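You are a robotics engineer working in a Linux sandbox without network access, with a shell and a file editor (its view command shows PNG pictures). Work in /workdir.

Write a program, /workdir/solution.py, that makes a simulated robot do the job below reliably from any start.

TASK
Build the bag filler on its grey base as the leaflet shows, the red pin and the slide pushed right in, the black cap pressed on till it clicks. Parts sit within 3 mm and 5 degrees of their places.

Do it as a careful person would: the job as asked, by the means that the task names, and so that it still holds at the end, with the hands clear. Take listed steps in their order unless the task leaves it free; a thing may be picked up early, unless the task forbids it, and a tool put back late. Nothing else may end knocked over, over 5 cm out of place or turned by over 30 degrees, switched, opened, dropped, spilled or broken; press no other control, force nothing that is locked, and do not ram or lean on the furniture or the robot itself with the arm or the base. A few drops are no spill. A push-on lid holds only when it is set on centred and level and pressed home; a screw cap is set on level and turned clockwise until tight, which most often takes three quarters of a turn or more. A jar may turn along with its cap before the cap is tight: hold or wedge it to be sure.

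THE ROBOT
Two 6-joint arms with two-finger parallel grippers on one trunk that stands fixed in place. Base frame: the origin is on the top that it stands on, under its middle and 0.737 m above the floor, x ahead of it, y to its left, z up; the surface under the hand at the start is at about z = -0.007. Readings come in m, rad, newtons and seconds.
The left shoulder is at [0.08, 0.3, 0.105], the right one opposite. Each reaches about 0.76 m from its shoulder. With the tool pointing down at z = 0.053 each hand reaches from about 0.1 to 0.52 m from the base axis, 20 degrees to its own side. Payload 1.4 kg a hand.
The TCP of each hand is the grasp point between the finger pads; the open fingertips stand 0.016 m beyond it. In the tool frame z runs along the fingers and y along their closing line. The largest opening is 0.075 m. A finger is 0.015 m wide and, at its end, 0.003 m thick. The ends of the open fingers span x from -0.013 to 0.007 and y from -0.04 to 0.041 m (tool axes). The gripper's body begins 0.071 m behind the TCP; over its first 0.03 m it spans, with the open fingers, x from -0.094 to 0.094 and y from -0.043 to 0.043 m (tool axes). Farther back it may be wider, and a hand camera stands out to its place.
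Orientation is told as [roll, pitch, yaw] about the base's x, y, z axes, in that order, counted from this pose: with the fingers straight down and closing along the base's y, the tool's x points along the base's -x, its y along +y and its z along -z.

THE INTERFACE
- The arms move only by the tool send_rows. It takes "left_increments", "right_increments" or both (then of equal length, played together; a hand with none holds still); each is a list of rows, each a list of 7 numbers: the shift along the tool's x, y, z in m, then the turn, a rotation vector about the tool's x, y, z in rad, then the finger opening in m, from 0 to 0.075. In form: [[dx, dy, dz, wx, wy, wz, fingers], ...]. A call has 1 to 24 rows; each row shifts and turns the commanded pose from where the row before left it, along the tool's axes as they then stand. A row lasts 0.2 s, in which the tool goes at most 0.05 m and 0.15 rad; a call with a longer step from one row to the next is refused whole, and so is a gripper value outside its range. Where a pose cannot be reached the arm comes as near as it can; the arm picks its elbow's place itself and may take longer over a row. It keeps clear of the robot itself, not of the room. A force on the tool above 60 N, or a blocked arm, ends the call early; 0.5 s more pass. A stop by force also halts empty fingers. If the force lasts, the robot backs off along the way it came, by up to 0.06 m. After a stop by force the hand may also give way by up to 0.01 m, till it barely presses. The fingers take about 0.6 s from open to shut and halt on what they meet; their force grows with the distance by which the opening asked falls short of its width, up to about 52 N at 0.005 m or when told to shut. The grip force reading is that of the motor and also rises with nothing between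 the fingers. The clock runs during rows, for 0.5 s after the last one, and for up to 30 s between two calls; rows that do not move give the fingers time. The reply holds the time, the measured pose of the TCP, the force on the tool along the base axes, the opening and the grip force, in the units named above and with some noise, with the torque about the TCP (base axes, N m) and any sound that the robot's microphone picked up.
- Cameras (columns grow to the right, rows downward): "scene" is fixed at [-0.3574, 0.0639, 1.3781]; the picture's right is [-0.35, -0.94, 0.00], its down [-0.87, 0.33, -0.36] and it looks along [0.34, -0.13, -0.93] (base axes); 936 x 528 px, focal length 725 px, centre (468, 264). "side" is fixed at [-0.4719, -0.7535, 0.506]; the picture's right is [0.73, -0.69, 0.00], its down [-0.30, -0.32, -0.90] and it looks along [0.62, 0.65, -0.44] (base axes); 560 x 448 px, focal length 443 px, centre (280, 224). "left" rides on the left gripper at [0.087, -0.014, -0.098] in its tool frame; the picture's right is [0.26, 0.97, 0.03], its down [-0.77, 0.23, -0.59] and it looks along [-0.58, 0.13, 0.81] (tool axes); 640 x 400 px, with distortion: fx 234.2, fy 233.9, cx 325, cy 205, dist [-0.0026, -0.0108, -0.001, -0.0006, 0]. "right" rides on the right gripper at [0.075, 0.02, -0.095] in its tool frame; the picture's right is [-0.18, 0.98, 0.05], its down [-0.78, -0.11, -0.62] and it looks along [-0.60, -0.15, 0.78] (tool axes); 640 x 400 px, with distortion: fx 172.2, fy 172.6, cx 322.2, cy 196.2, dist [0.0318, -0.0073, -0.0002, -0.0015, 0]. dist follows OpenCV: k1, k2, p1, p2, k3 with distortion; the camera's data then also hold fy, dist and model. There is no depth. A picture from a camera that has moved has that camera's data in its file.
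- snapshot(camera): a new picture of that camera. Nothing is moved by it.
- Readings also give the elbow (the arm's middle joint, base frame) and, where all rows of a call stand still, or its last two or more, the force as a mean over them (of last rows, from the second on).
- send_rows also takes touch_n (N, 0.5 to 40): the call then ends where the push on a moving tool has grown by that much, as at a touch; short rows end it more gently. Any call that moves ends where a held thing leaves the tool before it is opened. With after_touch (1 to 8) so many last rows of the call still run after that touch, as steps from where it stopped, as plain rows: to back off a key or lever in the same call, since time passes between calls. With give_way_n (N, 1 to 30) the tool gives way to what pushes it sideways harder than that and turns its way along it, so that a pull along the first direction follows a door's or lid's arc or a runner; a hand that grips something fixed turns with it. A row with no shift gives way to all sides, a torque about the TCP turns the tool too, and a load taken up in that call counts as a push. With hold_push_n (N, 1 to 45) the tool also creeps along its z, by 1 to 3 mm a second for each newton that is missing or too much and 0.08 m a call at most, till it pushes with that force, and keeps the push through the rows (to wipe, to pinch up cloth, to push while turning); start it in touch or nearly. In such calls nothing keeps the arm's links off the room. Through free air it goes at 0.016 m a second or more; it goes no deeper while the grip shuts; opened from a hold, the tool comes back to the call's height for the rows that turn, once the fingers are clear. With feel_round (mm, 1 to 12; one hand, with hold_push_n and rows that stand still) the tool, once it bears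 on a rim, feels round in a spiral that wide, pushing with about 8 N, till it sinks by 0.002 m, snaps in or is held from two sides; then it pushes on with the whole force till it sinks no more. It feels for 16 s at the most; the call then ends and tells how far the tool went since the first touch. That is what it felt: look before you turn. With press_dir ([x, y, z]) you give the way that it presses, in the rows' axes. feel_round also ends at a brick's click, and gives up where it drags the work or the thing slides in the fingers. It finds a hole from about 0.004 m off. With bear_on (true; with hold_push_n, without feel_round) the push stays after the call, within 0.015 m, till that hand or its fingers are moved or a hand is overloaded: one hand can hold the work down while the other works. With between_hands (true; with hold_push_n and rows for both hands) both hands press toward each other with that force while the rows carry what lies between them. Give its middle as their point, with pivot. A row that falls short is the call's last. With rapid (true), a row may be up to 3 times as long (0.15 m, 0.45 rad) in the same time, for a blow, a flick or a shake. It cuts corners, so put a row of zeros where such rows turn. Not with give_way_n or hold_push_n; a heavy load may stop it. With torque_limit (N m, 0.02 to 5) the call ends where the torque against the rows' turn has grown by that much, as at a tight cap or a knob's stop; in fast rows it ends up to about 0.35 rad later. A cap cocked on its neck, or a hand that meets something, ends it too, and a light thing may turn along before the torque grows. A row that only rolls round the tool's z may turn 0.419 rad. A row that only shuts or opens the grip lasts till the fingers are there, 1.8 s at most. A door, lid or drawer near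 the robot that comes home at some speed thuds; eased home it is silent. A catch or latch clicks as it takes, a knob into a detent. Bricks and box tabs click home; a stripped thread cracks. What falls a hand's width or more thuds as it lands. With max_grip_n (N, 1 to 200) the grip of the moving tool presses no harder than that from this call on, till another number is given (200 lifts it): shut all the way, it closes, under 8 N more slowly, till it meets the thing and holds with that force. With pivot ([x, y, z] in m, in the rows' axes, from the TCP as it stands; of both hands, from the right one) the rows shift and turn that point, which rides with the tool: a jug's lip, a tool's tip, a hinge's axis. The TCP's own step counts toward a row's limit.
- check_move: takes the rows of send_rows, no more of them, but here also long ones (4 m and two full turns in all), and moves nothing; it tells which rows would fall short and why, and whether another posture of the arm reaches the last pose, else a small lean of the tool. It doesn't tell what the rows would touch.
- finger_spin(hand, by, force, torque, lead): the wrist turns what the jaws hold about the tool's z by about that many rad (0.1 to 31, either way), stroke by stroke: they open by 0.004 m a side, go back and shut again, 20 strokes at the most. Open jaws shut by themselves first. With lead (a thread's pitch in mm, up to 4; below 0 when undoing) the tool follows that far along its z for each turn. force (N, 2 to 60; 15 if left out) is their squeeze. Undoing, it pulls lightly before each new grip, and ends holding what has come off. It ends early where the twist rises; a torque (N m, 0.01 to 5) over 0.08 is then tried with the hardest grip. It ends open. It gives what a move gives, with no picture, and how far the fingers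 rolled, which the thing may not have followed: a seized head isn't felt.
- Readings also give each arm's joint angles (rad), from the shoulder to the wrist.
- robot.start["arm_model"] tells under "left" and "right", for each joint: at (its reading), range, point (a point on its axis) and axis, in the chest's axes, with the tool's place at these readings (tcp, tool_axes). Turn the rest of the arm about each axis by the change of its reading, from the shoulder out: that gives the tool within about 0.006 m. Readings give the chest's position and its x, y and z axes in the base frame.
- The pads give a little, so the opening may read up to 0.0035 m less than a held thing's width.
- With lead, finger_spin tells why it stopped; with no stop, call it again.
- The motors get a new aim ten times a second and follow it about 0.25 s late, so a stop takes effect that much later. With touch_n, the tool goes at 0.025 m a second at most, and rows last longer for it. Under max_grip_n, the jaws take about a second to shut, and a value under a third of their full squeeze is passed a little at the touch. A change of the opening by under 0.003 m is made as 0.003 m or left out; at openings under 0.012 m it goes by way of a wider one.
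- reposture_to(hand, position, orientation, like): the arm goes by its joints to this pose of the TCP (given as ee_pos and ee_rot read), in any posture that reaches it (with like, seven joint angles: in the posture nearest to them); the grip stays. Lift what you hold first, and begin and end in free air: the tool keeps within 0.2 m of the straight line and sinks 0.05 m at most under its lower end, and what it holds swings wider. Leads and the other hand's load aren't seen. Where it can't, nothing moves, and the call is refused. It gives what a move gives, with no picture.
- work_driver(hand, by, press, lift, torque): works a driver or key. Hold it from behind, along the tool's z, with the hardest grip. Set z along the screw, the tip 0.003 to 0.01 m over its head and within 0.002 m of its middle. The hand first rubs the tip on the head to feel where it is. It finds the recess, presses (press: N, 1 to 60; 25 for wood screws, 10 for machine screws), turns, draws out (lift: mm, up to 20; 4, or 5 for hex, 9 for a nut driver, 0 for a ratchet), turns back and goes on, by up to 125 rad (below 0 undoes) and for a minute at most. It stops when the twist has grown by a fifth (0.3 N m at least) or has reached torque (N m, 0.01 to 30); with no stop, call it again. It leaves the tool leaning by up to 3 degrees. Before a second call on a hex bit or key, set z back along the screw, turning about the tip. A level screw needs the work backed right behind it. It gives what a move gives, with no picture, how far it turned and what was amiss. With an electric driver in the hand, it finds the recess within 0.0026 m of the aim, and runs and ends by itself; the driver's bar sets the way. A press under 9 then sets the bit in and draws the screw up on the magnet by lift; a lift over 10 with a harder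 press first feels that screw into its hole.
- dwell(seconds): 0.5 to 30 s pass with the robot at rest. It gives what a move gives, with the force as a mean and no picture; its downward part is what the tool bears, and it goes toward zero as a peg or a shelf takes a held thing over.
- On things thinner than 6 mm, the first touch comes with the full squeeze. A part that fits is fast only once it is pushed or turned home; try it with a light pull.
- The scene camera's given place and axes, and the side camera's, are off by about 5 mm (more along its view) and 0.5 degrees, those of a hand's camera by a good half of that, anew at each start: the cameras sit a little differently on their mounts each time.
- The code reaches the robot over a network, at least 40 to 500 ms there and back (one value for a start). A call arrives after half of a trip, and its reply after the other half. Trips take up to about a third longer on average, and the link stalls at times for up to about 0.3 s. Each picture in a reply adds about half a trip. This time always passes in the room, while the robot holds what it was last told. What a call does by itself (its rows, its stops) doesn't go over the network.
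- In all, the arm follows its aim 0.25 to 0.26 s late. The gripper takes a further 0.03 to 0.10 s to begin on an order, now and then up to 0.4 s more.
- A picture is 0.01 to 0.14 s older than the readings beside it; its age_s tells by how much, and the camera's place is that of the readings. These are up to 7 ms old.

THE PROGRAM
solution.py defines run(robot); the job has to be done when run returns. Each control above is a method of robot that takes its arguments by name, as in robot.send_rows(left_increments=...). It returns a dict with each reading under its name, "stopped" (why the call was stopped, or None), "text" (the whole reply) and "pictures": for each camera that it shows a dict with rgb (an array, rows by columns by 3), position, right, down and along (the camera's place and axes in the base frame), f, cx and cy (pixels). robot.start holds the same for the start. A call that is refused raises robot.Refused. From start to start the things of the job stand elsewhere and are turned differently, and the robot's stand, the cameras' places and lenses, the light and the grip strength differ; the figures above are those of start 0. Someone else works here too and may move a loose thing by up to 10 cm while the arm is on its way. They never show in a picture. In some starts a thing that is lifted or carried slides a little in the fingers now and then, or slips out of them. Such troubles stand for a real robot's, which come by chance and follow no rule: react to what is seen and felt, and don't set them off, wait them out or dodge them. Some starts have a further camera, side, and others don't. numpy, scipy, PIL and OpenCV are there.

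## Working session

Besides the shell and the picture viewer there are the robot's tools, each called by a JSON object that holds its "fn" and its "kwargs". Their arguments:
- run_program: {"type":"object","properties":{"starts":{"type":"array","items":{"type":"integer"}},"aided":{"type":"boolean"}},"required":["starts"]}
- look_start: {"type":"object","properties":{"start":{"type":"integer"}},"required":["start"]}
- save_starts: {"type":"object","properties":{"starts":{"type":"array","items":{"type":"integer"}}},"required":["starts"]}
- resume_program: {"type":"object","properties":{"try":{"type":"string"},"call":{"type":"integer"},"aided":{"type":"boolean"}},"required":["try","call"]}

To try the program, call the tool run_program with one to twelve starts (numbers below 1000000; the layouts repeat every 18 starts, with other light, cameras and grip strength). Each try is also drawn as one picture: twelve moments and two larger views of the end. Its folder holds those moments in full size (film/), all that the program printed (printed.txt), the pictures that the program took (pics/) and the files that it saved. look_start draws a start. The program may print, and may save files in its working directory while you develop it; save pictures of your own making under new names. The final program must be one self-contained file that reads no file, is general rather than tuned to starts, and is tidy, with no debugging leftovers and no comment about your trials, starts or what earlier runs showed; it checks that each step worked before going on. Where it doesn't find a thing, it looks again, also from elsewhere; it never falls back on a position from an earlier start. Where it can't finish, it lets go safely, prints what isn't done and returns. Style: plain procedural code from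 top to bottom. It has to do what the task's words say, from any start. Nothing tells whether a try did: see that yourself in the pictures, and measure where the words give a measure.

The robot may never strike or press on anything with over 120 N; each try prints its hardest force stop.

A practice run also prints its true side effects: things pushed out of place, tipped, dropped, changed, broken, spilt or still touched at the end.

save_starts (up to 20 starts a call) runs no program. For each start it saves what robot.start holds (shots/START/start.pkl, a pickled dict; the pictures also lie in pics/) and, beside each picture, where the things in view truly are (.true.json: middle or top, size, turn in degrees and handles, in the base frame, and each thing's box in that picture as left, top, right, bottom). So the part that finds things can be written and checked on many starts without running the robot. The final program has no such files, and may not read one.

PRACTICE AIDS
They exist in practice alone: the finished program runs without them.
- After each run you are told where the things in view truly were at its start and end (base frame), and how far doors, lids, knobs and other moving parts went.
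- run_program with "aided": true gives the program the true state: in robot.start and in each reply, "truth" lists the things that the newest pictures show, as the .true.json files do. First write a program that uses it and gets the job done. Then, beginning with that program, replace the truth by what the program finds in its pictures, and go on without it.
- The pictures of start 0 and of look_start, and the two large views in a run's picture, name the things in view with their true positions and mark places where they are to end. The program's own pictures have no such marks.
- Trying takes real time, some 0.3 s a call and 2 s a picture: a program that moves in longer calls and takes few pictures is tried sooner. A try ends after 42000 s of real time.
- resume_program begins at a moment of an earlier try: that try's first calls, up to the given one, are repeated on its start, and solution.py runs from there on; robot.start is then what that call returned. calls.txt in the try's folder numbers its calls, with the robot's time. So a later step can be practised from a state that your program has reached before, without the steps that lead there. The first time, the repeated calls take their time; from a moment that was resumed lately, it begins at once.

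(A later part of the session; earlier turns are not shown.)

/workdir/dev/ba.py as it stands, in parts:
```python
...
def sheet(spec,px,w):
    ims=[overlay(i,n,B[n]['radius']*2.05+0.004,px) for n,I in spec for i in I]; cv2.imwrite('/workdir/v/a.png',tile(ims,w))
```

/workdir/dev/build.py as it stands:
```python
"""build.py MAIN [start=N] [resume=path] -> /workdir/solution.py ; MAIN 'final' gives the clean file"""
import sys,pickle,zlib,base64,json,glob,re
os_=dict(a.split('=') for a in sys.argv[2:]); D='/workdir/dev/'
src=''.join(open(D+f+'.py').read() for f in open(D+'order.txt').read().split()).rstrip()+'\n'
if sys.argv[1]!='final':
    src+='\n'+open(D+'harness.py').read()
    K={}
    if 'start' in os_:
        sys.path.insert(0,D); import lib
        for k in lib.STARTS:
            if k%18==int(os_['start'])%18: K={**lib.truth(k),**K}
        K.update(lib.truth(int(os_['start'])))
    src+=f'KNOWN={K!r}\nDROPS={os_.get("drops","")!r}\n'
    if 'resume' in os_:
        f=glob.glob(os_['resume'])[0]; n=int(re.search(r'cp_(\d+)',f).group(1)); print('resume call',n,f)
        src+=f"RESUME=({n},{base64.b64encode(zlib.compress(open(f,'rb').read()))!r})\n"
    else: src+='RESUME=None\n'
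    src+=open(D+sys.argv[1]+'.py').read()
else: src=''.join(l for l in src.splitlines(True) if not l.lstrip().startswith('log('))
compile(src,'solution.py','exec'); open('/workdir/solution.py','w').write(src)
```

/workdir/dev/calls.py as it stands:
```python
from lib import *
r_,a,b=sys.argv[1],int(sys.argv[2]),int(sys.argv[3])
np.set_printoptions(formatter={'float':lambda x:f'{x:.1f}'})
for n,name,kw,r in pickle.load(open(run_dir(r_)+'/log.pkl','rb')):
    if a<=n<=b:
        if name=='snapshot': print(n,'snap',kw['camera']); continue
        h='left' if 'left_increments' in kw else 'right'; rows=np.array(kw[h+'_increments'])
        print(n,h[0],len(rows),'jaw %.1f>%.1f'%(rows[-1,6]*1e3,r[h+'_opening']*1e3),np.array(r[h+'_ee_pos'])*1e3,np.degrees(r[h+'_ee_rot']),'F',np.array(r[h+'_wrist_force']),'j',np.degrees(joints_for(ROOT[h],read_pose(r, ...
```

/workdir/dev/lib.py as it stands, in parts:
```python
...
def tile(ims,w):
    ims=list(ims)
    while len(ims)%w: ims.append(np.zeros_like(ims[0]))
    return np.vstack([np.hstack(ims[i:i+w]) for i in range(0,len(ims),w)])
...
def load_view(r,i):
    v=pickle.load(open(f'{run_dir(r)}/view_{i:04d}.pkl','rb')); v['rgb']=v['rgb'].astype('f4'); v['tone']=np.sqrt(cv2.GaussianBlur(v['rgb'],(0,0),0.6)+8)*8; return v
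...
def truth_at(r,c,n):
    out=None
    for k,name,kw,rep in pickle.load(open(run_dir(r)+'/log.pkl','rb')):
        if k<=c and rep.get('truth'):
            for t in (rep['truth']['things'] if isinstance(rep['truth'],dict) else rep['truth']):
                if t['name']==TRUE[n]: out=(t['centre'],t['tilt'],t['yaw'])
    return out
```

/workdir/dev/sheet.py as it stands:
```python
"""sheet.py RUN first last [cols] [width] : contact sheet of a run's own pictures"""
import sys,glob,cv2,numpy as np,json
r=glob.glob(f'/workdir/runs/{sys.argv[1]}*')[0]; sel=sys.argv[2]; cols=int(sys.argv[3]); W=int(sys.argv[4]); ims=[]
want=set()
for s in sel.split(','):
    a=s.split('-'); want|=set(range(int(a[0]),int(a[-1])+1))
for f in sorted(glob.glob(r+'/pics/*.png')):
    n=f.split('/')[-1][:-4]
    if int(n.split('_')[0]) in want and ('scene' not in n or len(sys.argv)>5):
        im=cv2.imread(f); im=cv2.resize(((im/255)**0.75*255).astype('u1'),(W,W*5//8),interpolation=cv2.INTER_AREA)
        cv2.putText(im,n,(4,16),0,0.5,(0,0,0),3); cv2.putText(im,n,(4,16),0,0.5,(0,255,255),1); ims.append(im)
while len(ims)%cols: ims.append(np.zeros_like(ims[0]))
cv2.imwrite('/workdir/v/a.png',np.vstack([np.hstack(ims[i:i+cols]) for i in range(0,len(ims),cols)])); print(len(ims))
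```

View /workdir/v/a.png

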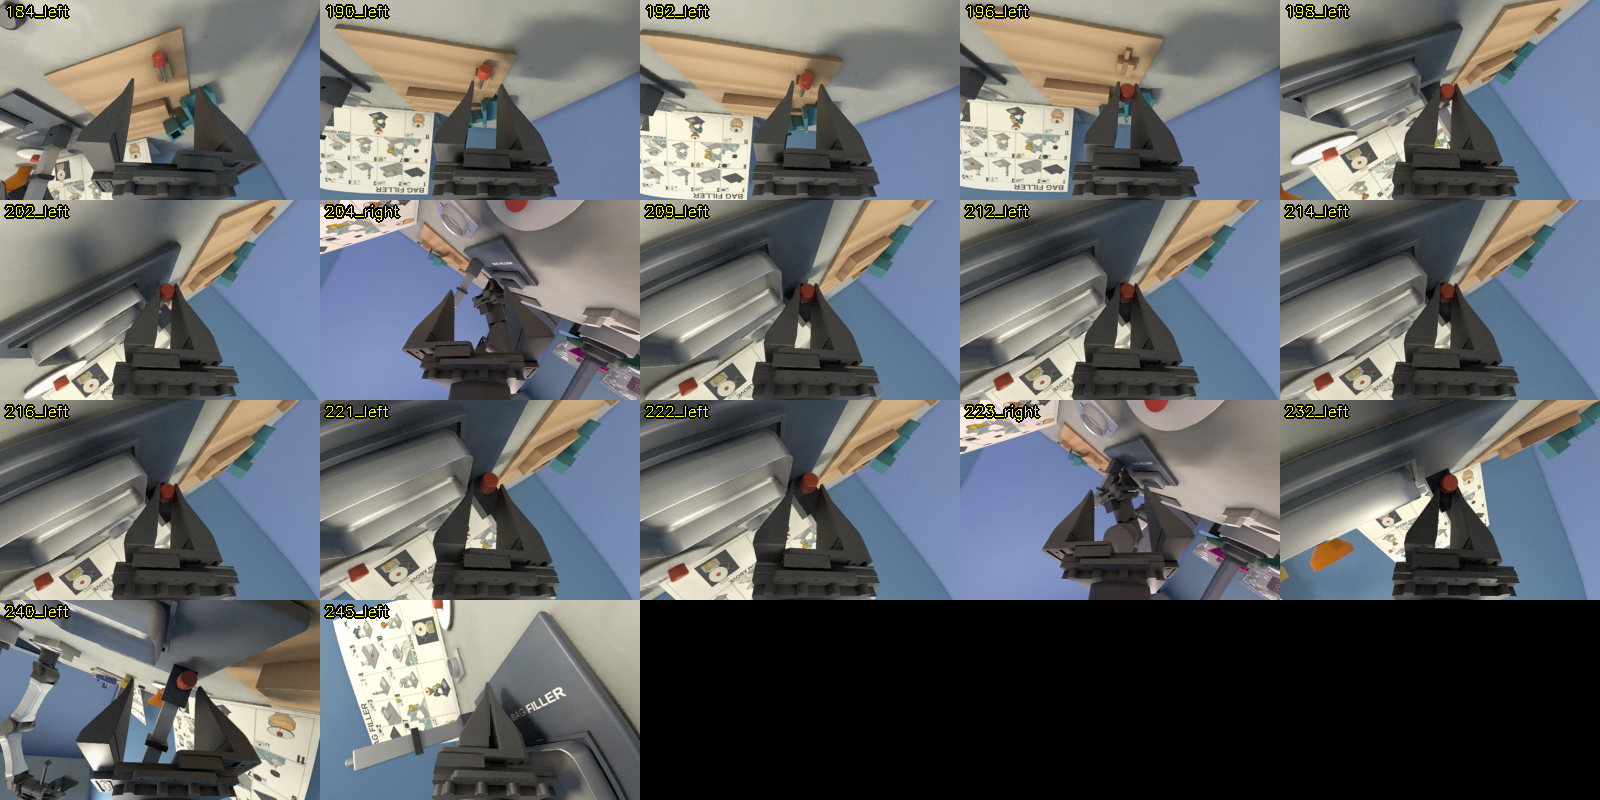

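```bash
cd /workdir/dev; python3 sheet.py 045_start305 216,223,232,240,245-299 4 480; sed -n 195,275p ../runs/045_start305/calls.txt | awk '{printf "%s:%s%s ", $1,$2,($4=="snapshot")?"S":""}'
```

```text
16
195:475.0 196:477.9 197:481.0 198:484.1 199:484.4S 200:488.6 201:491.5 202:494.4 203:497.3 204:505.5 205:507.0 206:507.4S 207:511.2 208:516.1 209:518.8 210:521.5 211:521.9S 212:525.7 213:528.4 214:531.1 215:533.8 216:537.1 217:539.4 218:541.4 219:544.3 220:548.5 221:548.9S 222:557.2 223:558.8 224:562.4 225:565.3 226:568.0 227:568.4S 228:572.0 229:574.7 230:577.4 231:580.7 232:582.9 233:585.0 234:587.9 235:592.5 236:594.8 237:595.1S 238:599.2 239:604.1 240:607.0 241:609.7 242:610.1S 243:613.8 244:616.5 245:619.2 246:622.5 247:624.5 248:626.6 249:629.5 250:635.4 251:637.9 252:638.3S 253:645.2 254:651.0 255:654.0 256:656.7 257:657.1S 258:660.2 259:660.6S 260:661.1S 261:667.1 262:668.6 263:669.0S 264:674.4 265:676.9 266:677.3S 267:678.6S 268:682.8 269:683.1S 270:683.7S 271:687.5 272:687.9S 273:688.4S 274:697.5 275:697.9S 
```

View /workdir/v/a.png

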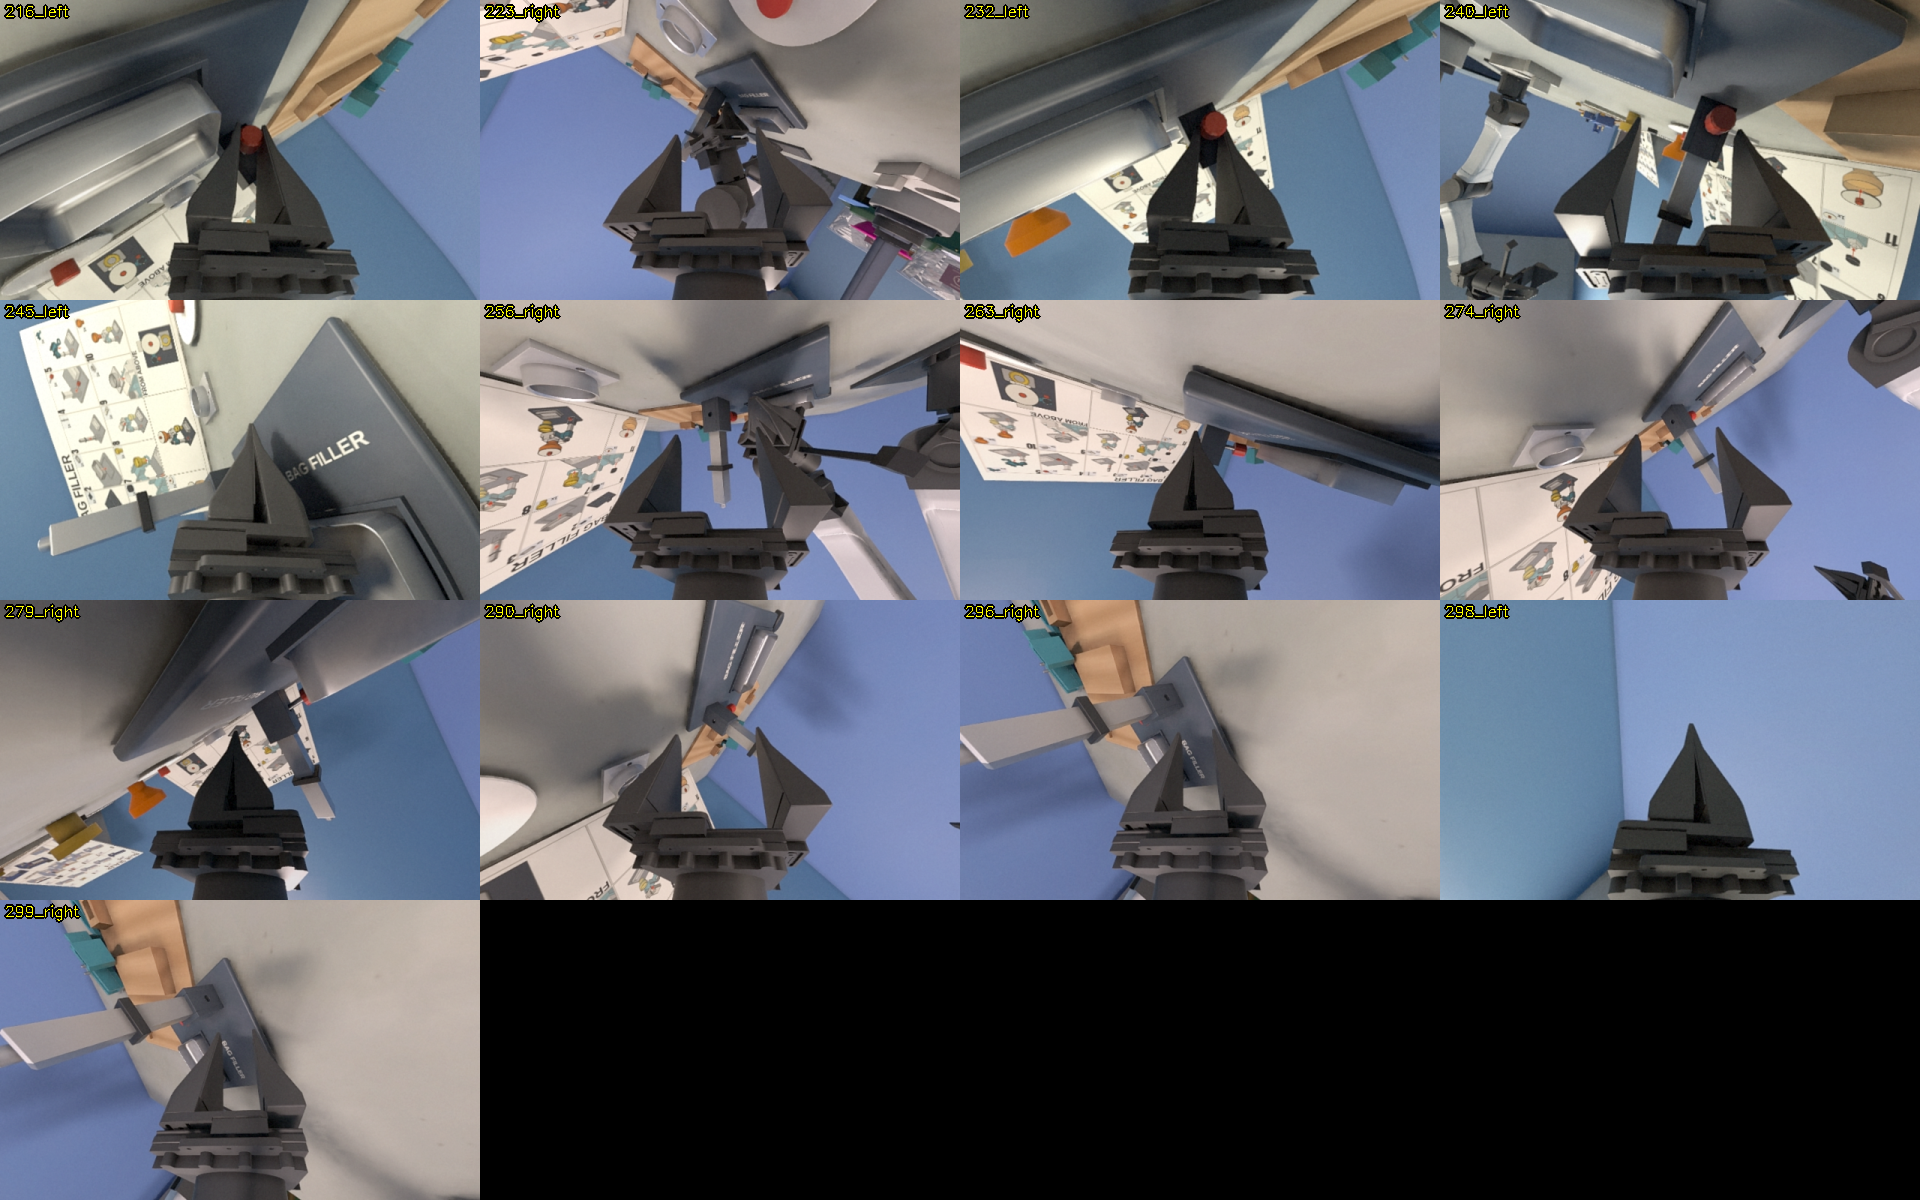

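```bash
cd /workdir/dev
python3 build.py m6
```

```text
(no output)
```

{"fn": "run_program", "kwargs": {"starts": [301,305,309,310,311,313,314,315,316], "aided": true}}

```text
start 301: the program ran to its end; ended at 986 s after 470 calls; force stops 0; side effects: none; picture: runs/046_start301/film.png
truly, at the start (base frame, m): filler base middle [0.335, 0.063, 0.027], turned -99.0 degrees; spill dish middle [0.175, 0.0, 0.007], turned -167.0 degrees; filler column middle [0.521, 0.19, 0.089], turned 78.0 degrees; red locking pin middle [0.316, 0.369, 0.021], turned -96.0 degrees; filler head middle [0.455, 0.505, 0.026], turned -157.0 degrees; bag spout middle [0.111, 0.087, 0.024], turned 155.0 degrees; portion slide middle [0.228, -0.16, 0.018], turned -170.0 degrees; slide cover middle [0.47, 0.022, 0.008], turned 65.0 degrees; cracker hopper middle [0.387, -0.236, 0.039], turned 92.0 degrees; hopper lid middle [0.373, -0.097, 0.011], turned -100.0 degrees; column cap middle [0.196, 0.222, 0.004], turned -77.0 degrees; filler parts board middle [0.407, 0.289, 0.012], turned -96.0 degrees; insulating bar middle [0.277, -0.377, 0.003], turned -6.0 degrees; black arm grip middle [0.436, -0.506, 0.006], turned -115.0 degrees; jaw cover middle [0.252, -0.456, 0.003], turned -9.0 degrees; brass terminal nut middle [0.136, -0.486, 0.004], turned -90.0 degrees
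truly, at the end (base frame, m): filler base middle [0.335, 0.063, 0.027], turned -99.0 degrees; spill dish middle [0.29, 0.049, 0.019], turned 81.0 degrees; filler column middle [0.378, 0.111, 0.093], turned 81.0 degrees; red locking pin middle [0.372, 0.113, 0.031], turned -102.0 degrees; filler head middle [0.343, 0.069, 0.126], turned -99.0 degrees; bag spout middle [0.29, 0.049, 0.094], turned -139.0 degrees; portion slide middle [0.372, 0.035, 0.146], turned -100.0 degrees; slide cover middle [0.365, 0.035, 0.158], turned -99.0 degrees; cracker hopper middle [0.364, 0.034, 0.195], turned 126.0 degrees; hopper lid middle [0.364, 0.033, 0.244], turned -78.0 degrees; column cap middle [0.377, 0.11, 0.176], turned 126.0 degrees
the bag filler is built

start 305: the program ran to its end; ended at 790 s after 300 calls; force stops 0; side effects: none; picture: runs/046_start305/film.png
truly, at the start (base frame, m): filler base middle [0.32, 0.232, 0.024], turned -85.0 degrees; spill dish middle [0.13, 0.15, 0.004], turned 82.0 degrees; filler column middle [0.365, 0.39, 0.086], turned -146.0 degrees; red locking pin middle [0.256, 0.557, 0.018], turned -88.0 degrees; filler head middle [0.418, 0.594, 0.032], turned 101.0 degrees; bag spout middle [0.358, -0.031, 0.021], turned 23.0 degrees; portion slide middle [0.127, -0.011, 0.015], turned 140.0 degrees; slide cover middle [0.464, 0.232, 0.005], turned 15.0 degrees; cracker hopper middle [0.545, -0.065, 0.036], turned 164.0 degrees; hopper lid middle [0.455, 0.096, 0.008], turned -106.0 degrees; column cap middle [0.145, 0.41, 0.001], turned 69.0 degrees; jaw cover middle [0.341, -0.3, -0.001], turned 1.0 degrees; insulating bar middle [0.343, -0.214, 0.0], turned -7.0 degrees; black arm grip middle [0.511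, -0.254, 0.002], turned -63.0 degrees; brass terminal nut middle [0.33, -0.407, 0.0], turned -78.0 degrees; filler parts board middle [0.357, 0.491, 0.009], turned -88.0 degrees
truly, at the end (base frame, m): filler base middle [0.229, 0.281, 0.024], turned 7.0 degrees; spill dish middle [0.253, 0.242, 0.016], turned -173.0 degrees; filler column middle [0.17, 0.309, 0.09], turned -173.0 degrees; red locking pin middle [0.171, 0.285, 0.026], turned 161.0 degrees; filler head middle [0.417, 0.601, 0.032], turned 97.0 degrees; bag spout middle [0.358, -0.031, 0.021], turned 23.0 degrees; portion slide middle [0.127, -0.011, 0.015], turned 140.0 degrees; slide cover middle [0.464, 0.232, 0.005], turned 15.0 degrees; cracker hopper middle [0.545, -0.065, 0.036], turned 164.0 degrees; hopper lid middle [0.455, 0.096, 0.008], turned -106.0 degrees; column cap middle [0.145, 0.41, 0.001], turned 69.0 degrees
not in place: pin, head, cap, spout, slide, cover, hopper, lid

start 309: the program ran to its end; ended at 1088 s after 483 calls; force stops 0; side effects: none; picture: runs/046_start309/film.png
truly, at the start (base frame, m): filler base middle [0.336, 0.051, 0.026], turned -99.0 degrees; spill dish middle [0.475, 0.08, 0.006], turned 85.0 degrees; filler column middle [0.385, 0.192, 0.08], turned -10.0 degrees; red locking pin middle [0.343, 0.396, 0.02], turned -99.0 degrees; filler head middle [0.404, 0.304, 0.036], turned -107.0 degrees; bag spout middle [0.215, -0.066, 0.023], turned -173.0 degrees; portion slide middle [0.31, -0.226, 0.017], turned 154.0 degrees; slide cover middle [0.109, 0.057, 0.007], turned -90.0 degrees; cracker hopper middle [0.543, -0.255, 0.038], turned 113.0 degrees; hopper lid middle [0.452, -0.117, 0.01], turned -101.0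 degrees; column cap middle [0.261, 0.393, 0.003], turned -97.0 degrees; filler parts board middle [0.43, 0.312, 0.011], turned -99.0 degrees; insulating bar middle [0.288, -0.4, 0.002], turned 5.0 degrees; black arm grip middle [0.443, -0.461, 0.004], turned -127.0 degrees; jaw cover middle [0.192, -0.468, 0.001], turned -21.0 degrees; brass terminal nut middle [0.243, -0.569, 0.002], turned -61.0 degrees
truly, at the end (base frame, m): filler base middle [0.337, 0.051, 0.026], turned -100.0 degrees; spill dish middle [0.291, 0.039, 0.018], turned -99.0 degrees; filler column middle [0.38, 0.099, 0.092], turned -100.0 degrees; filler head middle [0.344, 0.058, 0.125], turned -100.0 degrees; bag spout middle [0.292, 0.037, 0.093], turned -121.0 degrees; portion slide middle [0.373, 0.023, 0.145], turned -100.0 degrees; slide cover middle [0.367, 0.025, 0.157], turned -100.0 degrees; cracker hopper middle [0.366, 0.024, 0.194], turned 140.0 degrees; hopper lid middle [0.365, 0.022, 0.243], turned -80.0 degrees; column cap middle [0.38, 0.098, 0.175], turned -152.0 degrees
the bag filler is built

start 310: the program ran to its end; ended at 1048 s after 525 calls; force stops 0; side effects: none; picture: runs/046_start310/film.png
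truly, at the start (base frame, m): filler base middle [0.343, 0.332, 0.023], turned -95.0 degrees; spill dish middle [0.158, 0.262, 0.003], turned -97.0 degrees; filler column middle [0.338, 0.743, 0.077], turned -55.0 degrees; red locking pin middle [0.286, 0.655, 0.017], turned -91.0 degrees; filler head middle [0.427, 0.531, 0.033], turned 44.0 degrees; bag spout middle [0.176, 0.396, 0.02], turned -47.0 degrees; portion slide middle [0.309, 0.11, 0.014], turned 142.0 degrees; slide cover middle [0.488, 0.355, 0.004], turned 81.0 degrees; cracker hopper middle [0.488, 0.011, 0.035], turned -134.0 degrees; hopper lid middle [0.454, 0.126, 0.007], turned 113.0 degrees; column cap middle [0.083, 0.604, 0.0], turned -71.0 degrees; brass terminal nut middle [0.335, -0.242, -0.001], turned -136.0 degrees; heating element middle [0.426, -0.397, 0.015], turned -74.0 degrees; element board middle [0.426, -0.397, 0.005], turned -74.0 degrees; jaw cover middle [0.365, -0.172, -0.002], turned -8.0 degrees; brass terminal nut middle [0.241, -0.298, -0.001], turned -81.0 degrees
truly, at the end (base frame, m): filler base middle [0.353, 0.331, 0.023], turned -99.0 degrees; spill dish middle [0.308, 0.317, 0.015], turned -99.0 degrees; filler column middle [0.396, 0.379, 0.089], turned -99.0 degrees; red locking pin middle [0.391, 0.381, 0.026], turned -102.0 degrees; filler head middle [0.361, 0.338, 0.122], turned -99.0 degrees; bag spout middle [0.309, 0.317, 0.09], turned -116.0 degrees; portion slide middle [0.391, 0.303, 0.142], turned -99.0 degrees; slide cover middle [0.384, 0.303, 0.154], turned 82.0 degrees; cracker hopper middle [0.383, 0.302, 0.191], turned -99.0 degrees; hopper lid middle [0.382, 0.3, 0.24], turned 150.0 degrees; column cap middle [0.396, 0.378, 0.172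], turned -158.0 degrees
the bag filler is built

start 311: the program ran to its end; ended at 1394 s after 570 calls; force stops 0; side effects: none; picture: runs/046_start311/film.png
truly, at the start (base frame, m): filler base middle [0.258, -0.026, 0.024], turned 82.0 degrees; spill dish middle [0.408, -0.134, 0.004], turned -85.0 degrees; filler column middle [0.564, 0.217, 0.078], turned 73.0 degrees; red locking pin middle [0.282, 0.289, 0.018], turned -96.0 degrees; filler head middle [0.365, 0.205, 0.034], turned -105.0 degrees; bag spout middle [0.056, -0.105, 0.021], turned 149.0 degrees; portion slide middle [0.216, -0.406, 0.015], turned -178.0 degrees; slide cover middle [0.214, -0.194, 0.005], turned 38.0 degrees; cracker hopper middle [0.429, -0.407, 0.036], turned -154.0 degrees; hopper lid middle [0.385, -0.265, 0.008], turned 29.0 degrees; column cap middle [0.115, 0.15, 0.001], turned -169.0 degrees; filler parts board middle [0.373, 0.21, 0.009], turned -96.0 degrees; insulating bar middle [0.25, -0.508, 0.0], turned -7.0 degrees; black arm grip middle [0.47, -0.55, 0.002], turned -101.0 degrees; filler leaflet middle [0.611, -0.075, 0.126], turned -96.0 degrees; jaw cover middle [0.213, -0.553, -0.001], turned -9.0 degrees
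truly, at the end (base frame, m): filler base middle [0.258, -0.026, 0.024], turned 82.0 degrees; spill dish middle [0.302, -0.012, 0.016], turned -98.0 degrees; filler column middle [0.216, -0.075, 0.09], turned 82.0 degrees; red locking pin middle [0.222, -0.077, 0.027], turned -101.0 degrees; filler head middle [0.25, -0.032, 0.122], turned 82.0 degrees; bag spout middle [0.302, -0.012, 0.09], turned -114.0 degrees; portion slide middle [0.22, 0.002, 0.143], turned 82.0 degrees; slide cover middle [0.226, 0.0, 0.155], turned 82.0 degrees; cracker hopper middle [0.226, 0.001, 0.192], turned -73.0 degrees; hopper lid middle [0.227, 0.003, 0.241], turned 97.0 degrees; column cap middle [0.216, -0.074, 0.173], turned 169.0 degrees
the bag filler is built

start 313: the program ran to its end; ended at 1045 s after 482 calls; force stops 0; side effects: none; picture: runs/046_start313/film.png
truly, at the start (base frame, m): filler base middle [0.29, 0.255, 0.029], turned -93.0 degrees; spill dish middle [0.453, 0.231, 0.009], turned -81.0 degrees; filler column middle [0.415, 0.33, 0.083], turned 42.0 degrees; red locking pin middle [0.19, 0.657, 0.023], turned -101.0 degrees; filler head middle [0.364, 0.607, 0.038], turned -8.0 degrees; bag spout middle [0.161, 0.183, 0.026], turned 15.0 degrees; portion slide middle [0.183, -0.08, 0.02], turned -148.0 degrees; slide cover middle [0.12, 0.059, 0.01], turned -25.0 degrees; cracker hopper middle [0.347, -0.118, 0.041], turned -96.0 degrees; hopper lid middle [0.338, 0.086, 0.013], turned -31.0 degrees; column cap middle [0.155, 0.494, 0.014], turned -1.0 degrees; black arm grip middle [0.448, -0.224, 0.007], turned -63.0 degrees; brass terminal nut middle [0.295, -0.327, 0.005], turned -96.0 degrees; jaw cover middle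 [0.262, -0.267, 0.004], turned -6.0 degrees; insulating bar middle [0.275, -0.207, 0.005], turned -14.0 degrees; heating element middle [0.353, -0.472, 0.021], turned -113.0 degrees
truly, at the end (base frame, m): filler base middle [0.304, 0.262, 0.029], turned -96.0 degrees; spill dish middle [0.261, 0.246, 0.021], turned -95.0 degrees; filler column middle [0.344, 0.313, 0.095], turned 84.0 degrees; red locking pin middle [0.338, 0.315, 0.032], turned -107.0 degrees; filler head middle [0.312, 0.27, 0.128], turned -96.0 degrees; bag spout middle [0.26, 0.246, 0.096], turned 24.0 degrees; portion slide middle [0.343, 0.236, 0.148], turned -96.0 degrees; slide cover middle [0.336, 0.237, 0.16], turned 84.0 degrees; cracker hopper middle [0.336, 0.236, 0.197], turned -55.0 degrees; hopper lid middle [0.337, 0.234, 0.246], turned -6.0 degrees; column cap middle [0.344, 0.312, 0.178], turned -66.0 degrees
the bag filler is built

start 314: the program ran to its end; ended at 1219 s after 536 calls; force stops 0; side effects: none; picture: runs/046_start314/film.png
truly, at the start (base frame, m): filler base middle [0.274, -0.122, 0.02], turned -107.0 degrees; spill dish middle [0.423, -0.228, 0.0], turned -105.0 degrees; filler column middle [0.45, -0.041, 0.074], turned 58.0 degrees; red locking pin middle [0.318, 0.24, 0.014], turned -110.0 degrees; filler head middle [0.35, 0.144, 0.03], turned -120.0 degrees; bag spout middle [0.083, -0.097, 0.017], turned 107.0 degrees; portion slide middle [0.123, -0.485, 0.011], turned -126.0 degrees; slide cover middle [0.192, -0.343, 0.001], turned -151.0 degrees; cracker hopper middle [0.336, -0.52, 0.032], turned 55.0 degrees; hopper lid middle [0.378, -0.378, 0.004], turned 156.0 degrees; column cap middle [0.149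, 0.153, -0.003], turned -60.0 degrees; filler parts board middle [0.388, 0.141, 0.005], turned -110.0 degrees; filler leaflet middle [0.601, -0.193, 0.123], turned -98.0 degrees; insulating bar middle [0.208, -0.6, -0.004], turned -9.0 degrees; black arm grip middle [0.415, -0.687, -0.001], turned -53.0 degrees; jaw cover middle [0.171, -0.664, -0.004], turned 0.0 degrees
truly, at the end (base frame, m): filler base middle [0.274, -0.122, 0.02], turned -107.0 degrees; spill dish middle [0.229, -0.128, 0.012], turned -107.0 degrees; filler column middle [0.324, -0.08, 0.086], turned 73.0 degrees; red locking pin middle [0.318, -0.078, 0.024], turned -112.0 degrees; filler head middle [0.283, -0.117, 0.119], turned -107.0 degrees; bag spout middle [0.228, -0.129, 0.087], turned 28.0 degrees; portion slide middle [0.307, -0.155, 0.14], turned -108.0 degrees; slide cover middle [0.301, -0.154, 0.152], turned -106.0 degrees; cracker hopper middle [0.301, -0.155, 0.189], turned 127.0 degrees; hopper lid middle [0.301, -0.157, 0.237], turned -161.0 degrees; column cap middle [0.323, -0.081, 0.169], turned -80.0 degrees
the cover has slipped out of the fingers
the bag filler is built

start 315: the program ran to its end; ended at 1507 s after 629 calls; force stops 0; side effects: none; picture: runs/046_start315/film.png
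truly, at the start (base frame, m): filler base middle [0.245, 0.31, 0.023], turned -91.0 degrees; spill dish middle [0.191, 0.123, 0.003], turned -74.0 degrees; filler column middle [0.312, 0.617, 0.085], turned -105.0 degrees; red locking pin middle [0.166, 0.627, 0.017], turned -95.0 degrees; filler head middle [0.289, 0.447, 0.033], turned 72.0 degrees; bag spout middle [0.075, 0.124, 0.02], turned 120.0 degrees; portion slide middle [0.174, 0.016, 0.014], turned -90.0 degrees; slide cover middle [0.381, 0.373, 0.004], turned -179.0 degrees; cracker hopper middle [0.405, -0.044, 0.035], turned -154.0 degrees; hopper lid middle [0.372, 0.16, 0.007], turned 68.0 degrees; column cap middle [0.068, 0.511, 0.0], turned -91.0 degrees; black arm grip middle [0.402, -0.205, 0.001], turned -91.0 degrees; filler leaflet middle [0.537, 0.387, 0.125], turned -88.0 degrees; heating element middle [0.387, -0.423, 0.015], turned -98.0 degrees; element board middle [0.387, -0.423, 0.005], turned -98.0 degrees; brass terminal nut middle [0.268, -0.265, -0.001], turned -134.0 degrees
truly, at the end (base frame, m): filler base middle [0.245, 0.31, 0.023], turned -91.0 degrees; spill dish middle [0.203, 0.292, 0.015], turned 89.0 degrees; filler column middle [0.28, 0.364, 0.089], turned -91.0 degrees; filler head middle [0.251, 0.318, 0.121], turned -91.0 degrees; bag spout middle [0.202, 0.29, 0.088], turned -166.0 degrees; portion slide middle [0.286, 0.288, 0.141], turned -91.0 degrees; slide cover middle [0.279, 0.288, 0.153], turned 89.0 degrees; cracker hopper middle [0.279, 0.287, 0.19], turned -108.0 degrees; hopper lid middle [0.279, 0.286, 0.239], turned 67.0 degrees; column cap middle [0.28, 0.363, 0.172], turned 163.0 degrees
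the dish has slipped out of the fingers
the dish has slipped out of the fingers
the slide has slipped out of the fingers
the slide has slipped out of the fingers
the cover has slipped out of the fingers
the bag filler is built

start 316: the program ran to its end; ended at 1137 s after 570 calls; force stops 0; side effects: none; picture: runs/046_start316/film.png
truly, at the start (base frame, m): filler base middle [0.32, 0.288, 0.026], turned -96.0 degrees; spill dish middle [0.456, 0.297, 0.006], turned -88.0 degrees; filler column middle [0.49, 0.605, 0.088], turned 106.0 degrees; red locking pin middle [0.287, 0.628, 0.02], turned -106.0 degrees; filler head middle [0.386, 0.476, 0.036], turned 71.0 degrees; bag spout middle [0.133, 0.199, 0.023], turned 104.0 degrees; portion slide middle [0.134, 0.062, 0.017], turned 9.0 degrees; slide cover middle [0.327, 0.028, 0.007], turned 51.0 degrees; cracker hopper middle [0.43, -0.094, 0.038], turned -71.0 degrees; hopper lid middle [0.443, 0.06, 0.01], turned -174.0 degrees; column cap middle [0.136, 0.474, 0.003], turned 160.0 degrees; black arm grip middle [0.502, -0.252, 0.004], turned -65.0 degrees; brass terminal nut middle [0.265, -0.303, 0.002], turned -104.0 degrees; heating element middle [0.375, -0.442, 0.018], turned -99.0 degrees; jaw cover middle [0.267, -0.254, 0.001], turned -1.0 degrees; element board middle [0.375, -0.442, 0.008], turned -99.0 degrees
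truly, at the end (base frame, m): filler base middle [0.321, 0.284, 0.026], turned -98.0 degrees; spill dish middle [0.276, 0.271, 0.018], turned -98.0 degrees; filler column middle [0.363, 0.334, 0.092], turned 82.0 degrees; filler head middle [0.329, 0.291, 0.124], turned -98.0 degrees; bag spout middle [0.276, 0.269, 0.092], turned 127.0 degrees; portion slide middle [0.359, 0.257, 0.145], turned -98.0 degrees; slide cover middle [0.353, 0.258, 0.157], turned 82.0 degrees; cracker hopper middle [0.352, 0.258, 0.194], turned -34.0 degrees; hopper lid middle [0.352, 0.257, 0.243], turned -152.0 degrees; column cap middle [0.362, 0.333, 0.175], turned 68.0 degrees
the head has slipped out of the fingers
the bag filler is built
```

```bash
cd /workdir/dev; L=../runs/046_start305/log.txt; grep -n "checkpoint" $L; a=$(grep "checkpoint pin" $L | tr -d '[]' | awk '{print $1}'); awk -F'[][]' -v a=$a '$2>=a-14 && $2<=a+100' $L | grep -v viewpoints | cut -c1-160
```

```text
36:[40] == checkpoint dish 284s
60:[73] == checkpoint column 362s
103:[139] == checkpoint pin 524s
206:[300] == checkpoint end 1157s
[126]  hover [2.3 1.8 53.0 4.0 -4.3 -0.1]
[127]  touch [2.2 6.5 49.3 5.3 -4.1 0.5]
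[128]  drag  [-1.5 -0.2 47.2 4.3 -3.9 0.3]
[129]  erect [-1.2 -0.3 43.4 -0.3 0.4 0.2]
[130]  push  [-0.5 0.5 14.4 -0.1 0.2 0.3] [2.2, 0.1, -2.1]
[131]  push  [-0.6 0.6 1.1 0.1 0.1 0.0] [4.2, 0.9, 0.7]
[132]  push  [-0.4 0.2 0.8 0.1 0.0 0.3] [0.6, 0.4, 1.3]
[133]  relax [-0.8 0.5 1.2 0.1 0.0 0.4]
[137]  clings? [28.3 25.5] 75.17970402025216
[139]  see l138 base+ 69 70 70 moved [-0.4 0.3 0.0 0.0 -0.0 0.0] err [-0.8 0.0 -1.3] yaw 0.7 tilt 0.2/0
[139]  see r139 base+ 74 74 73 moved [0.0 0.2 -0.1 0.0 0.0 0.1] err [-0.8 0.2 -1.3] yaw 0.7 tilt 0.1/0
[139]  see l138,r139 column 75/79 75/79 75/79 moved [0.0 -0.5 -0.1 -0.0 -0.1 0.3] err [-0.4 0.7 -1.3] yaw 0.4 tilt 0.3/0
[139] let go True [0.0 0.2 0.6 0.2 -0.1 0.7] 0.2826805104540406
[139] let go True [0.0 0.2 0.6 0.2 -0.1 0.7] 0.2826805104540406
[139] == checkpoint pin 524s
[143]  see l143 board 71 73 moved [-0.2 -0.0 0.1 0.0 0.0 0.0] err [0.6 1.8 -1.7] yaw 0.5 tilt 0.2/0
[143]  see l143 pin 71 71 moved [-0.0 0.9 0.1 0.2 -3.6 0.0] err [0.6 3.0 -0.1] yaw 0.5 tilt 86.3/90
[143] pin left cost 3.1 spots 0 [2.7 0.0 6.8] [-0.0 0.9 0.4] [-1.0 -0.0 -0.0]
[148]  see l148 pin 67 72 moved [0.4 0.2 -0.6 -0.1 0.8 -0.2] err [1.0 3.1 -1.1] yaw 0.3 tilt 87.1/90
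[150]  see l150 pin 71 75 moved [0.3 -0.1 -0.4 0.0 1.0 0.2] err [1.3 3.1 -2.0] yaw 0.4 tilt 88.1/90
[155]  see l155 pin 71 73 71 44 moved [1.2 0.7 0.3 -0.0 1.6 -0.0] err [1.7 2.9 -1.9] yaw 0.5 tilt 89.7/90
[157]  see l157 pin 71 70 70 39 moved [0.8 0.4 -0.2 -0.2 1.1 1.3] err [5.2 2.4 -1.8] yaw -3.8 tilt 85.1/95
[160]  see l160 base++ 59 58 56 moved [-0.7 0.1 0.1 -0.0 0.1 -0.0] err [-1.1 0.1 -1.1] yaw 0.6 tilt 0.2/0
[162]  see r162 base++ 80 80 80 moved [-0.1 0.0 -0.0 0.0 0.0 -0.0] err [-1.1 0.2 -1.1] yaw 0.6 tilt 0.2/0
[162]  see r162,l160 pin 66/67 68/66 67/30 66/30 moved [-0.6 -0.3 0.2 0.1 -1.1 -1.3] err [4.4 2.6 -1.1] yaw -0.6 tilt 89.1/91
[164]  hover [-0.7 -43.1 -0.0 -0.3 0.1 -0.3]
[165]  touch [2.3 -35.6 -0.5 0.8 -0.7 -0.3]
[167]  see l167 base++ 65 67 68 moved [0.3 -0.0 -0.1 0.0 0.0 0.1] err [-0.8 0.1 -1.2] yaw 0.7 tilt 0.1/0
[167]  push  [-1.0 -10.0 0.3 0.0 -0.2 -0.5] [1.0, -0.3, -0.7]
[169]  see l169 base++ 71 71 71 moved [0.0 -0.0 -0.0 -0.0 0.0 -0.0] err [-0.8 0.1 -1.2] yaw 0.6 tilt 0.1/0
[169]  push  [-0.7 -4.2 0.2 -0.1 0.3 -0.2] [-1.0, -2.0, 0.5]
[171]  see l171 base++ 72 72 72 moved [0.0 -0.1 0.0 -0.0 0.0 -0.0] err [-0.8 0.1 -1.2] yaw 0.6 tilt 0.2/0
[171]  push  [-0.6 -4.1 0.2 0.1 0.2 -0.2] [-4.4, -0.7, -0.3]
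[172]     send_rows {} left hand out of reach, approached as far as the arm can: row 1 (row 1: the arm would meet the other arm; short by 0.018 m and 0.07 rad)
[173]  see l173 base++ 71 72 72 moved [0.0 0.0 0.0 -0.0 0.0 0.0] err [-0.7 0.1 -1.2] yaw 0.6 tilt 0.2/0
[173]  push  [-0.7 -4.0 0.0 0.2 0.2 0.1] [-8.0, 1.2, -1.3]
[174]     send_rows {} left hand out of reach, approached as far as the arm can: row 1 (row 1: the arm would meet the other arm; short by 0.008 m and 0.017 rad)
[174]  relax [-1.4 -4.2 -0.1 0.2 0.1 0.1]
[177]     send_rows {} left hand out of reach, approached as far as the arm can: row 1 (row 1: the arm would meet the other arm; short by 0.013 m and 0.017 rad)
[178]  clings? [32.8 60.8] 73.9497465595537
[180]  see l179 base++ 72 72 72 moved [0.7 1.1 0.0 0.0 0.0 -0.2] err [0.0 0.1 -1.2] yaw 0.4 tilt 0.2/0
[180]  see r180 base++ 78 77 77 moved [0.0 -0.0 0.0 -0.0 0.0 0.1] err [0.0 0.1 -1.1] yaw 0.5 tilt 0.2/0
[180]  see l179,r180 pin 70/51 71/52 72/57 moved [-1.5 -1.9 -2.1 -1.2 -2.6 1.4] err [2.4 1.7 -1.7] yaw -3.1 tilt 87.5/94
[180] let go True [0.4 -5.9 -2.2 2.6 -1.3 1.5] 3.7276906222036947
[180] let go True [0.4 -5.9 -2.2 2.6 -1.3 1.5] 3.7276906222036947
[188]  see l188 base++ 28 31 34 NOT SEEN [0.0 0.0 0.0 0.0 0.0 0.0] err [24.0 18.2 -1.1] yaw 17.5 tilt 0.2/0
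[188]  see l188 pin 42 NOT SEEN [0.0 0.0 0.0 0.0 0.0 0.0] err [14.4 25.7 -2.7] yaw 15.9 tilt 87.5/92
[192] press unsteady
[195]  see l195 base++ 23 27 28 NOT SEEN [0.0 0.0 0.0 0.0 0.0 0.0] err [65.0 -67.8 -1.1] yaw 4.5 tilt 0.2/0
[195] pressed [0.4 -5.9 -2.2 2.6 -1.3 1.5] 3.7276906222036947
[201]     send_rows {} left hand out of reach, approached as far as the arm can: row 1 (row 1: the arm would meet the robot's body; short by 0.004 m and 0.017 r
[202]  see l202 base++ 26 29 30 NOT SEEN [0.0 0.0 0.0 0.0 0.0 0.0] err [70.0 -66.8 -3.1] yaw 7.5 tilt 0.2/2
[202]  see l202 pin 15 NOT SEEN [0.0 0.0 0.0 0.0 0.0 0.0] err [145.4 -24.3 -2.7] yaw 28.9 tilt 87.5/94
[202] press unsteady
[204]  see r204 base++ 22 20 26 NOT SEEN [0.0 0.0 0.0 0.0 0.0 0.0] err [70.0 -66.8 -3.1] yaw 8.5 tilt 0.2/2
[204] pressed [0.4 -5.9 -2.2 2.6 -1.3 1.5] 3.7276906222036947
[210]  see r210 base++ 23 25 35 NOT SEEN [0.0 0.0 0.0 0.0 0.0 0.0] err [75.0 -72.8 -1.1] yaw 12.5 tilt 0.2/0
[210]  see r210 pin 31 NOT SEEN [0.0 0.0 0.0 0.0 0.0 0.0] err [149.4 -34.3 -0.7] yaw 38.9 tilt 87.5/96
[214] press unsteady
[217]  see r217 base++ 20 24 24 NOT SEEN [0.0 0.0 0.0 0.0 0.0 0.0] err [75.0 -72.8 -1.1] yaw 12.5 tilt 0.2/0
[217] pressed [0.4 -5.9 -2.2 2.6 -1.3 1.5] 3.7276906222036947
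[225]  see r225 base++ 13 19 31 NOT SEEN [0.0 0.0 0.0 0.0 0.0 0.0] err [76.0 -73.8 -1.1] yaw 13.5 tilt 0.2/0
[225]  see r225 pin 38 NOT SEEN [0.0 0.0 0.0 0.0 0.0 0.0] err [149.4 -37.3 -0.7] yaw 40.9 tilt 87.5/96
[229] press unsteady
[232]  see r232 base++ 17 18 36 NOT SEEN [0.0 0.0 0.0 0.0 0.0 0.0] err [76.0 -74.8 -1.1] yaw 13.5 tilt 0.2/0
[232] pressed [0.4 -5.9 -2.2 2.6 -1.3 1.5] 3.7276906222036947
[232] pin right cost 4.4 spots 0 [-5.8 -0.0 6.3] [-0.0 1.0 0.3] [1.0 0.0 0.0]
[237]  see r237 pin 35 32 NOT SEEN [0.0 0.0 0.0 0.0 0.0 0.0] err [149.4 -37.4 -0.7] yaw 41.4 tilt 87.5/96
```

```bash
cd /workdir/dev; export OMP_NUM_THREADS=1 OPENBLAS_NUM_THREADS=1; python3 calls.py 046_start305 160 196 | cut -c1-220; cat > t.py <<'E'
exec(open('lib.py').read())
r='046_start305'
ims=[]
for i in (162,179,180,188,195,204):
    v=load_view(r,i); im=v['rgb'].astype('u1')[...,::-1].copy(); im=((im/255)**0.7*255).astype('u1'); cv2.putText(im,str(i),(4,16),0,0.6,(0,255,255),2); ims.append(im)
cv2.imwrite('/workdir/v/a.png',tile(ims,3))
for c in (180,188,195): print(c,truth_at(r,c,'base'))
E
python3 t.py
```

```text
160 snap left
161 r 15 jaw 75.0>74.9 [397.6 107.4 78.2] [31.8 -56.2 83.1] F [-7.5 -3.8 -1.0] j [ 36  59 -52  70  61 -57] 
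162 snap right
163 l 9 jaw 0.0>17.0 [273.0 279.4 31.5] [42.3 -18.6 -9.7] F [-0.8 1.2 0.8] j [-34   2  44  49  45 -33] 
164 l 9 jaw 0.0>17.0 [273.1 280.9 31.5] [42.1 -18.3 -10.1] F [0.0 0.4 -1.5] j [-33   1  44  49  45 -32] 
165 l 10 jaw 0.0>17.0 [280.8 278.6 30.9] [41.6 -19.5 -10.0] F [1.5 -2.1 -0.4] j [-33   2  44  47  45 -31] 
166 l 12 jaw 0.0>17.0 [308.4 283.8 31.3] [41.9 -19.2 -9.9] F [1.0 -0.3 -0.7] j [-29   5  40  43  45 -26] 
167 snap left
168 l 12 jaw 0.0>17.0 [314.9 284.0 31.2] [42.3 -19.1 -9.7] F [-1.0 -2.0 0.5] j [-28   7  38  43  46 -25] 
169 snap left
170 l 12 jaw 0.0>17.0 [315.2 283.1 31.1] [42.3 -19.4 -9.8] F [-4.4 -0.7 -0.3] j [-28   7  38  43  46 -25] 
171 snap left
172 l 12 jaw 0.0>17.0 [315.4 283.9 30.9] [42.2 -19.6 -9.5] F [-8.0 1.2 -1.3] j [-28   7  38  43  46 -25] 
173 snap left
174 l 6 jaw 0.0>17.0 [315.4 283.8 30.9] [42.2 -19.6 -9.5] F [-6.2 1.0 -1.8] j [-28   7  38  43  46 -25] 
175 l 2 jaw 0.0>17.0 [315.4 283.8 30.9] [42.2 -19.6 -9.5] F [-6.1 1.2 -1.6] j [-28   7  38  43  46 -25] 
176 l 1 jaw 31.0>31.0 [318.0 280.9 29.5] [41.4 -20.3 -9.3] F [-6.7 -1.0 -1.0] j [-28   7  38  42  45 -25] 
177 l 11 jaw 31.0>31.0 [318.0 280.9 29.5] [41.4 -20.3 -9.3] F [-5.8 -0.2 -1.3] j [-28   7  38  42  45 -25] 
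178 snap left
179 snap left
180 snap right
181 r 19 jaw 75.0>74.9 [305.3 -135.3 544.6] [-0.2 -86.2 33.9] F [0.5 0.9 3.7] j [ 34  -9 -48  61   0   0] 
182 l 1 jaw 0.0>17.9 [317.3 284.9 33.0] [43.3 -20.4 -9.8] F [-6.9 -0.3 -0.4] j [-28   7  38  43  47 -26] 
183 l 9 jaw 0.0>16.6 [301.9 259.1 26.8] [45.7 -36.3 -43.0] F [-6.3 -8.1 4.5] j [-38 -23  72   1  42   6] 
184 l 12 jaw 0.0>16.6 [309.7 263.9 26.8] [47.7 -36.3 -42.5] F [-0.2 -3.7 -2.1] j [-36 -20  71  -3  44   7] 
185 l 12 jaw 0.0>17.3 [302.6 267.6 29.4] [43.9 -34.8 -36.3] F [1.0 -4.5 -3.5] j [-36 -20  67   7  44   1] 
186 l 12 jaw 0.0>17.0 [303.3 267.0 29.2] [45.1 -34.0 -36.8] F [-0.1 -5.1 -3.0] j [-36 -19  67   7  45   1] 
187 l 12 jaw 0.0>16.6 [301.3 268.7 29.5] [45.5 -33.2 -37.2] F [-0.3 -3.9 -2.5] j [-36 -19  67   8  45   1] 
188 snap left
189 l 12 jaw 0.0>16.6 [315.9 268.9 26.8] [49.2 -35.0 -42.9] F [-8.0 -6.2 4.6] j [-35 -18  71  -5  44   9] 
190 l 11 jaw 0.0>16.6 [317.0 271.5 28.0] [44.1 -36.3 -36.3] F [0.6 -5.0 -0.7] j [-32 -18  68   1  42   4] 
191 l 12 jaw 0.0>16.6 [317.8 272.5 27.8] [47.1 -34.9 -37.9] F [0.2 -4.1 -1.3] j [-33 -16  68   0  44   5] 
192 l 12 jaw 0.0>16.6 [318.6 273.4 27.2] [48.4 -34.7 -38.4] F [-0.7 -2.4 0.8] j [-34 -15  68  -1  46   5] 
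193 l 18 jaw 0.0>16.6 [235.2 273.7 51.7] [-11.5 -33.3 76.7] F [-0.1 -3.0 -11.1] j [ -28  -28   54   60   35 -100] 
194 l 1 jaw 75.0>74.6 [284.6 252.6 91.3] [-29.0 -28.8 87.9] F [3.7 -2.5 2.7] j [ -28  -30   49   53   36 -102] 
195 snap left
196 l 1 jaw 0.0>0.0 [272.3 259.8 83.6] [-25.9 -30.0 87.2] F [0.7 -0.6 0.8] j [ -28  -30   50   56   36 -103] 
180 ([0.32, 0.233, 0.024], 0, -85.0)
188 ([0.296, 0.215, 0.024], 0, -102.0)
195 ([0.255, 0.301, 0.024], 0, 1.0)
```

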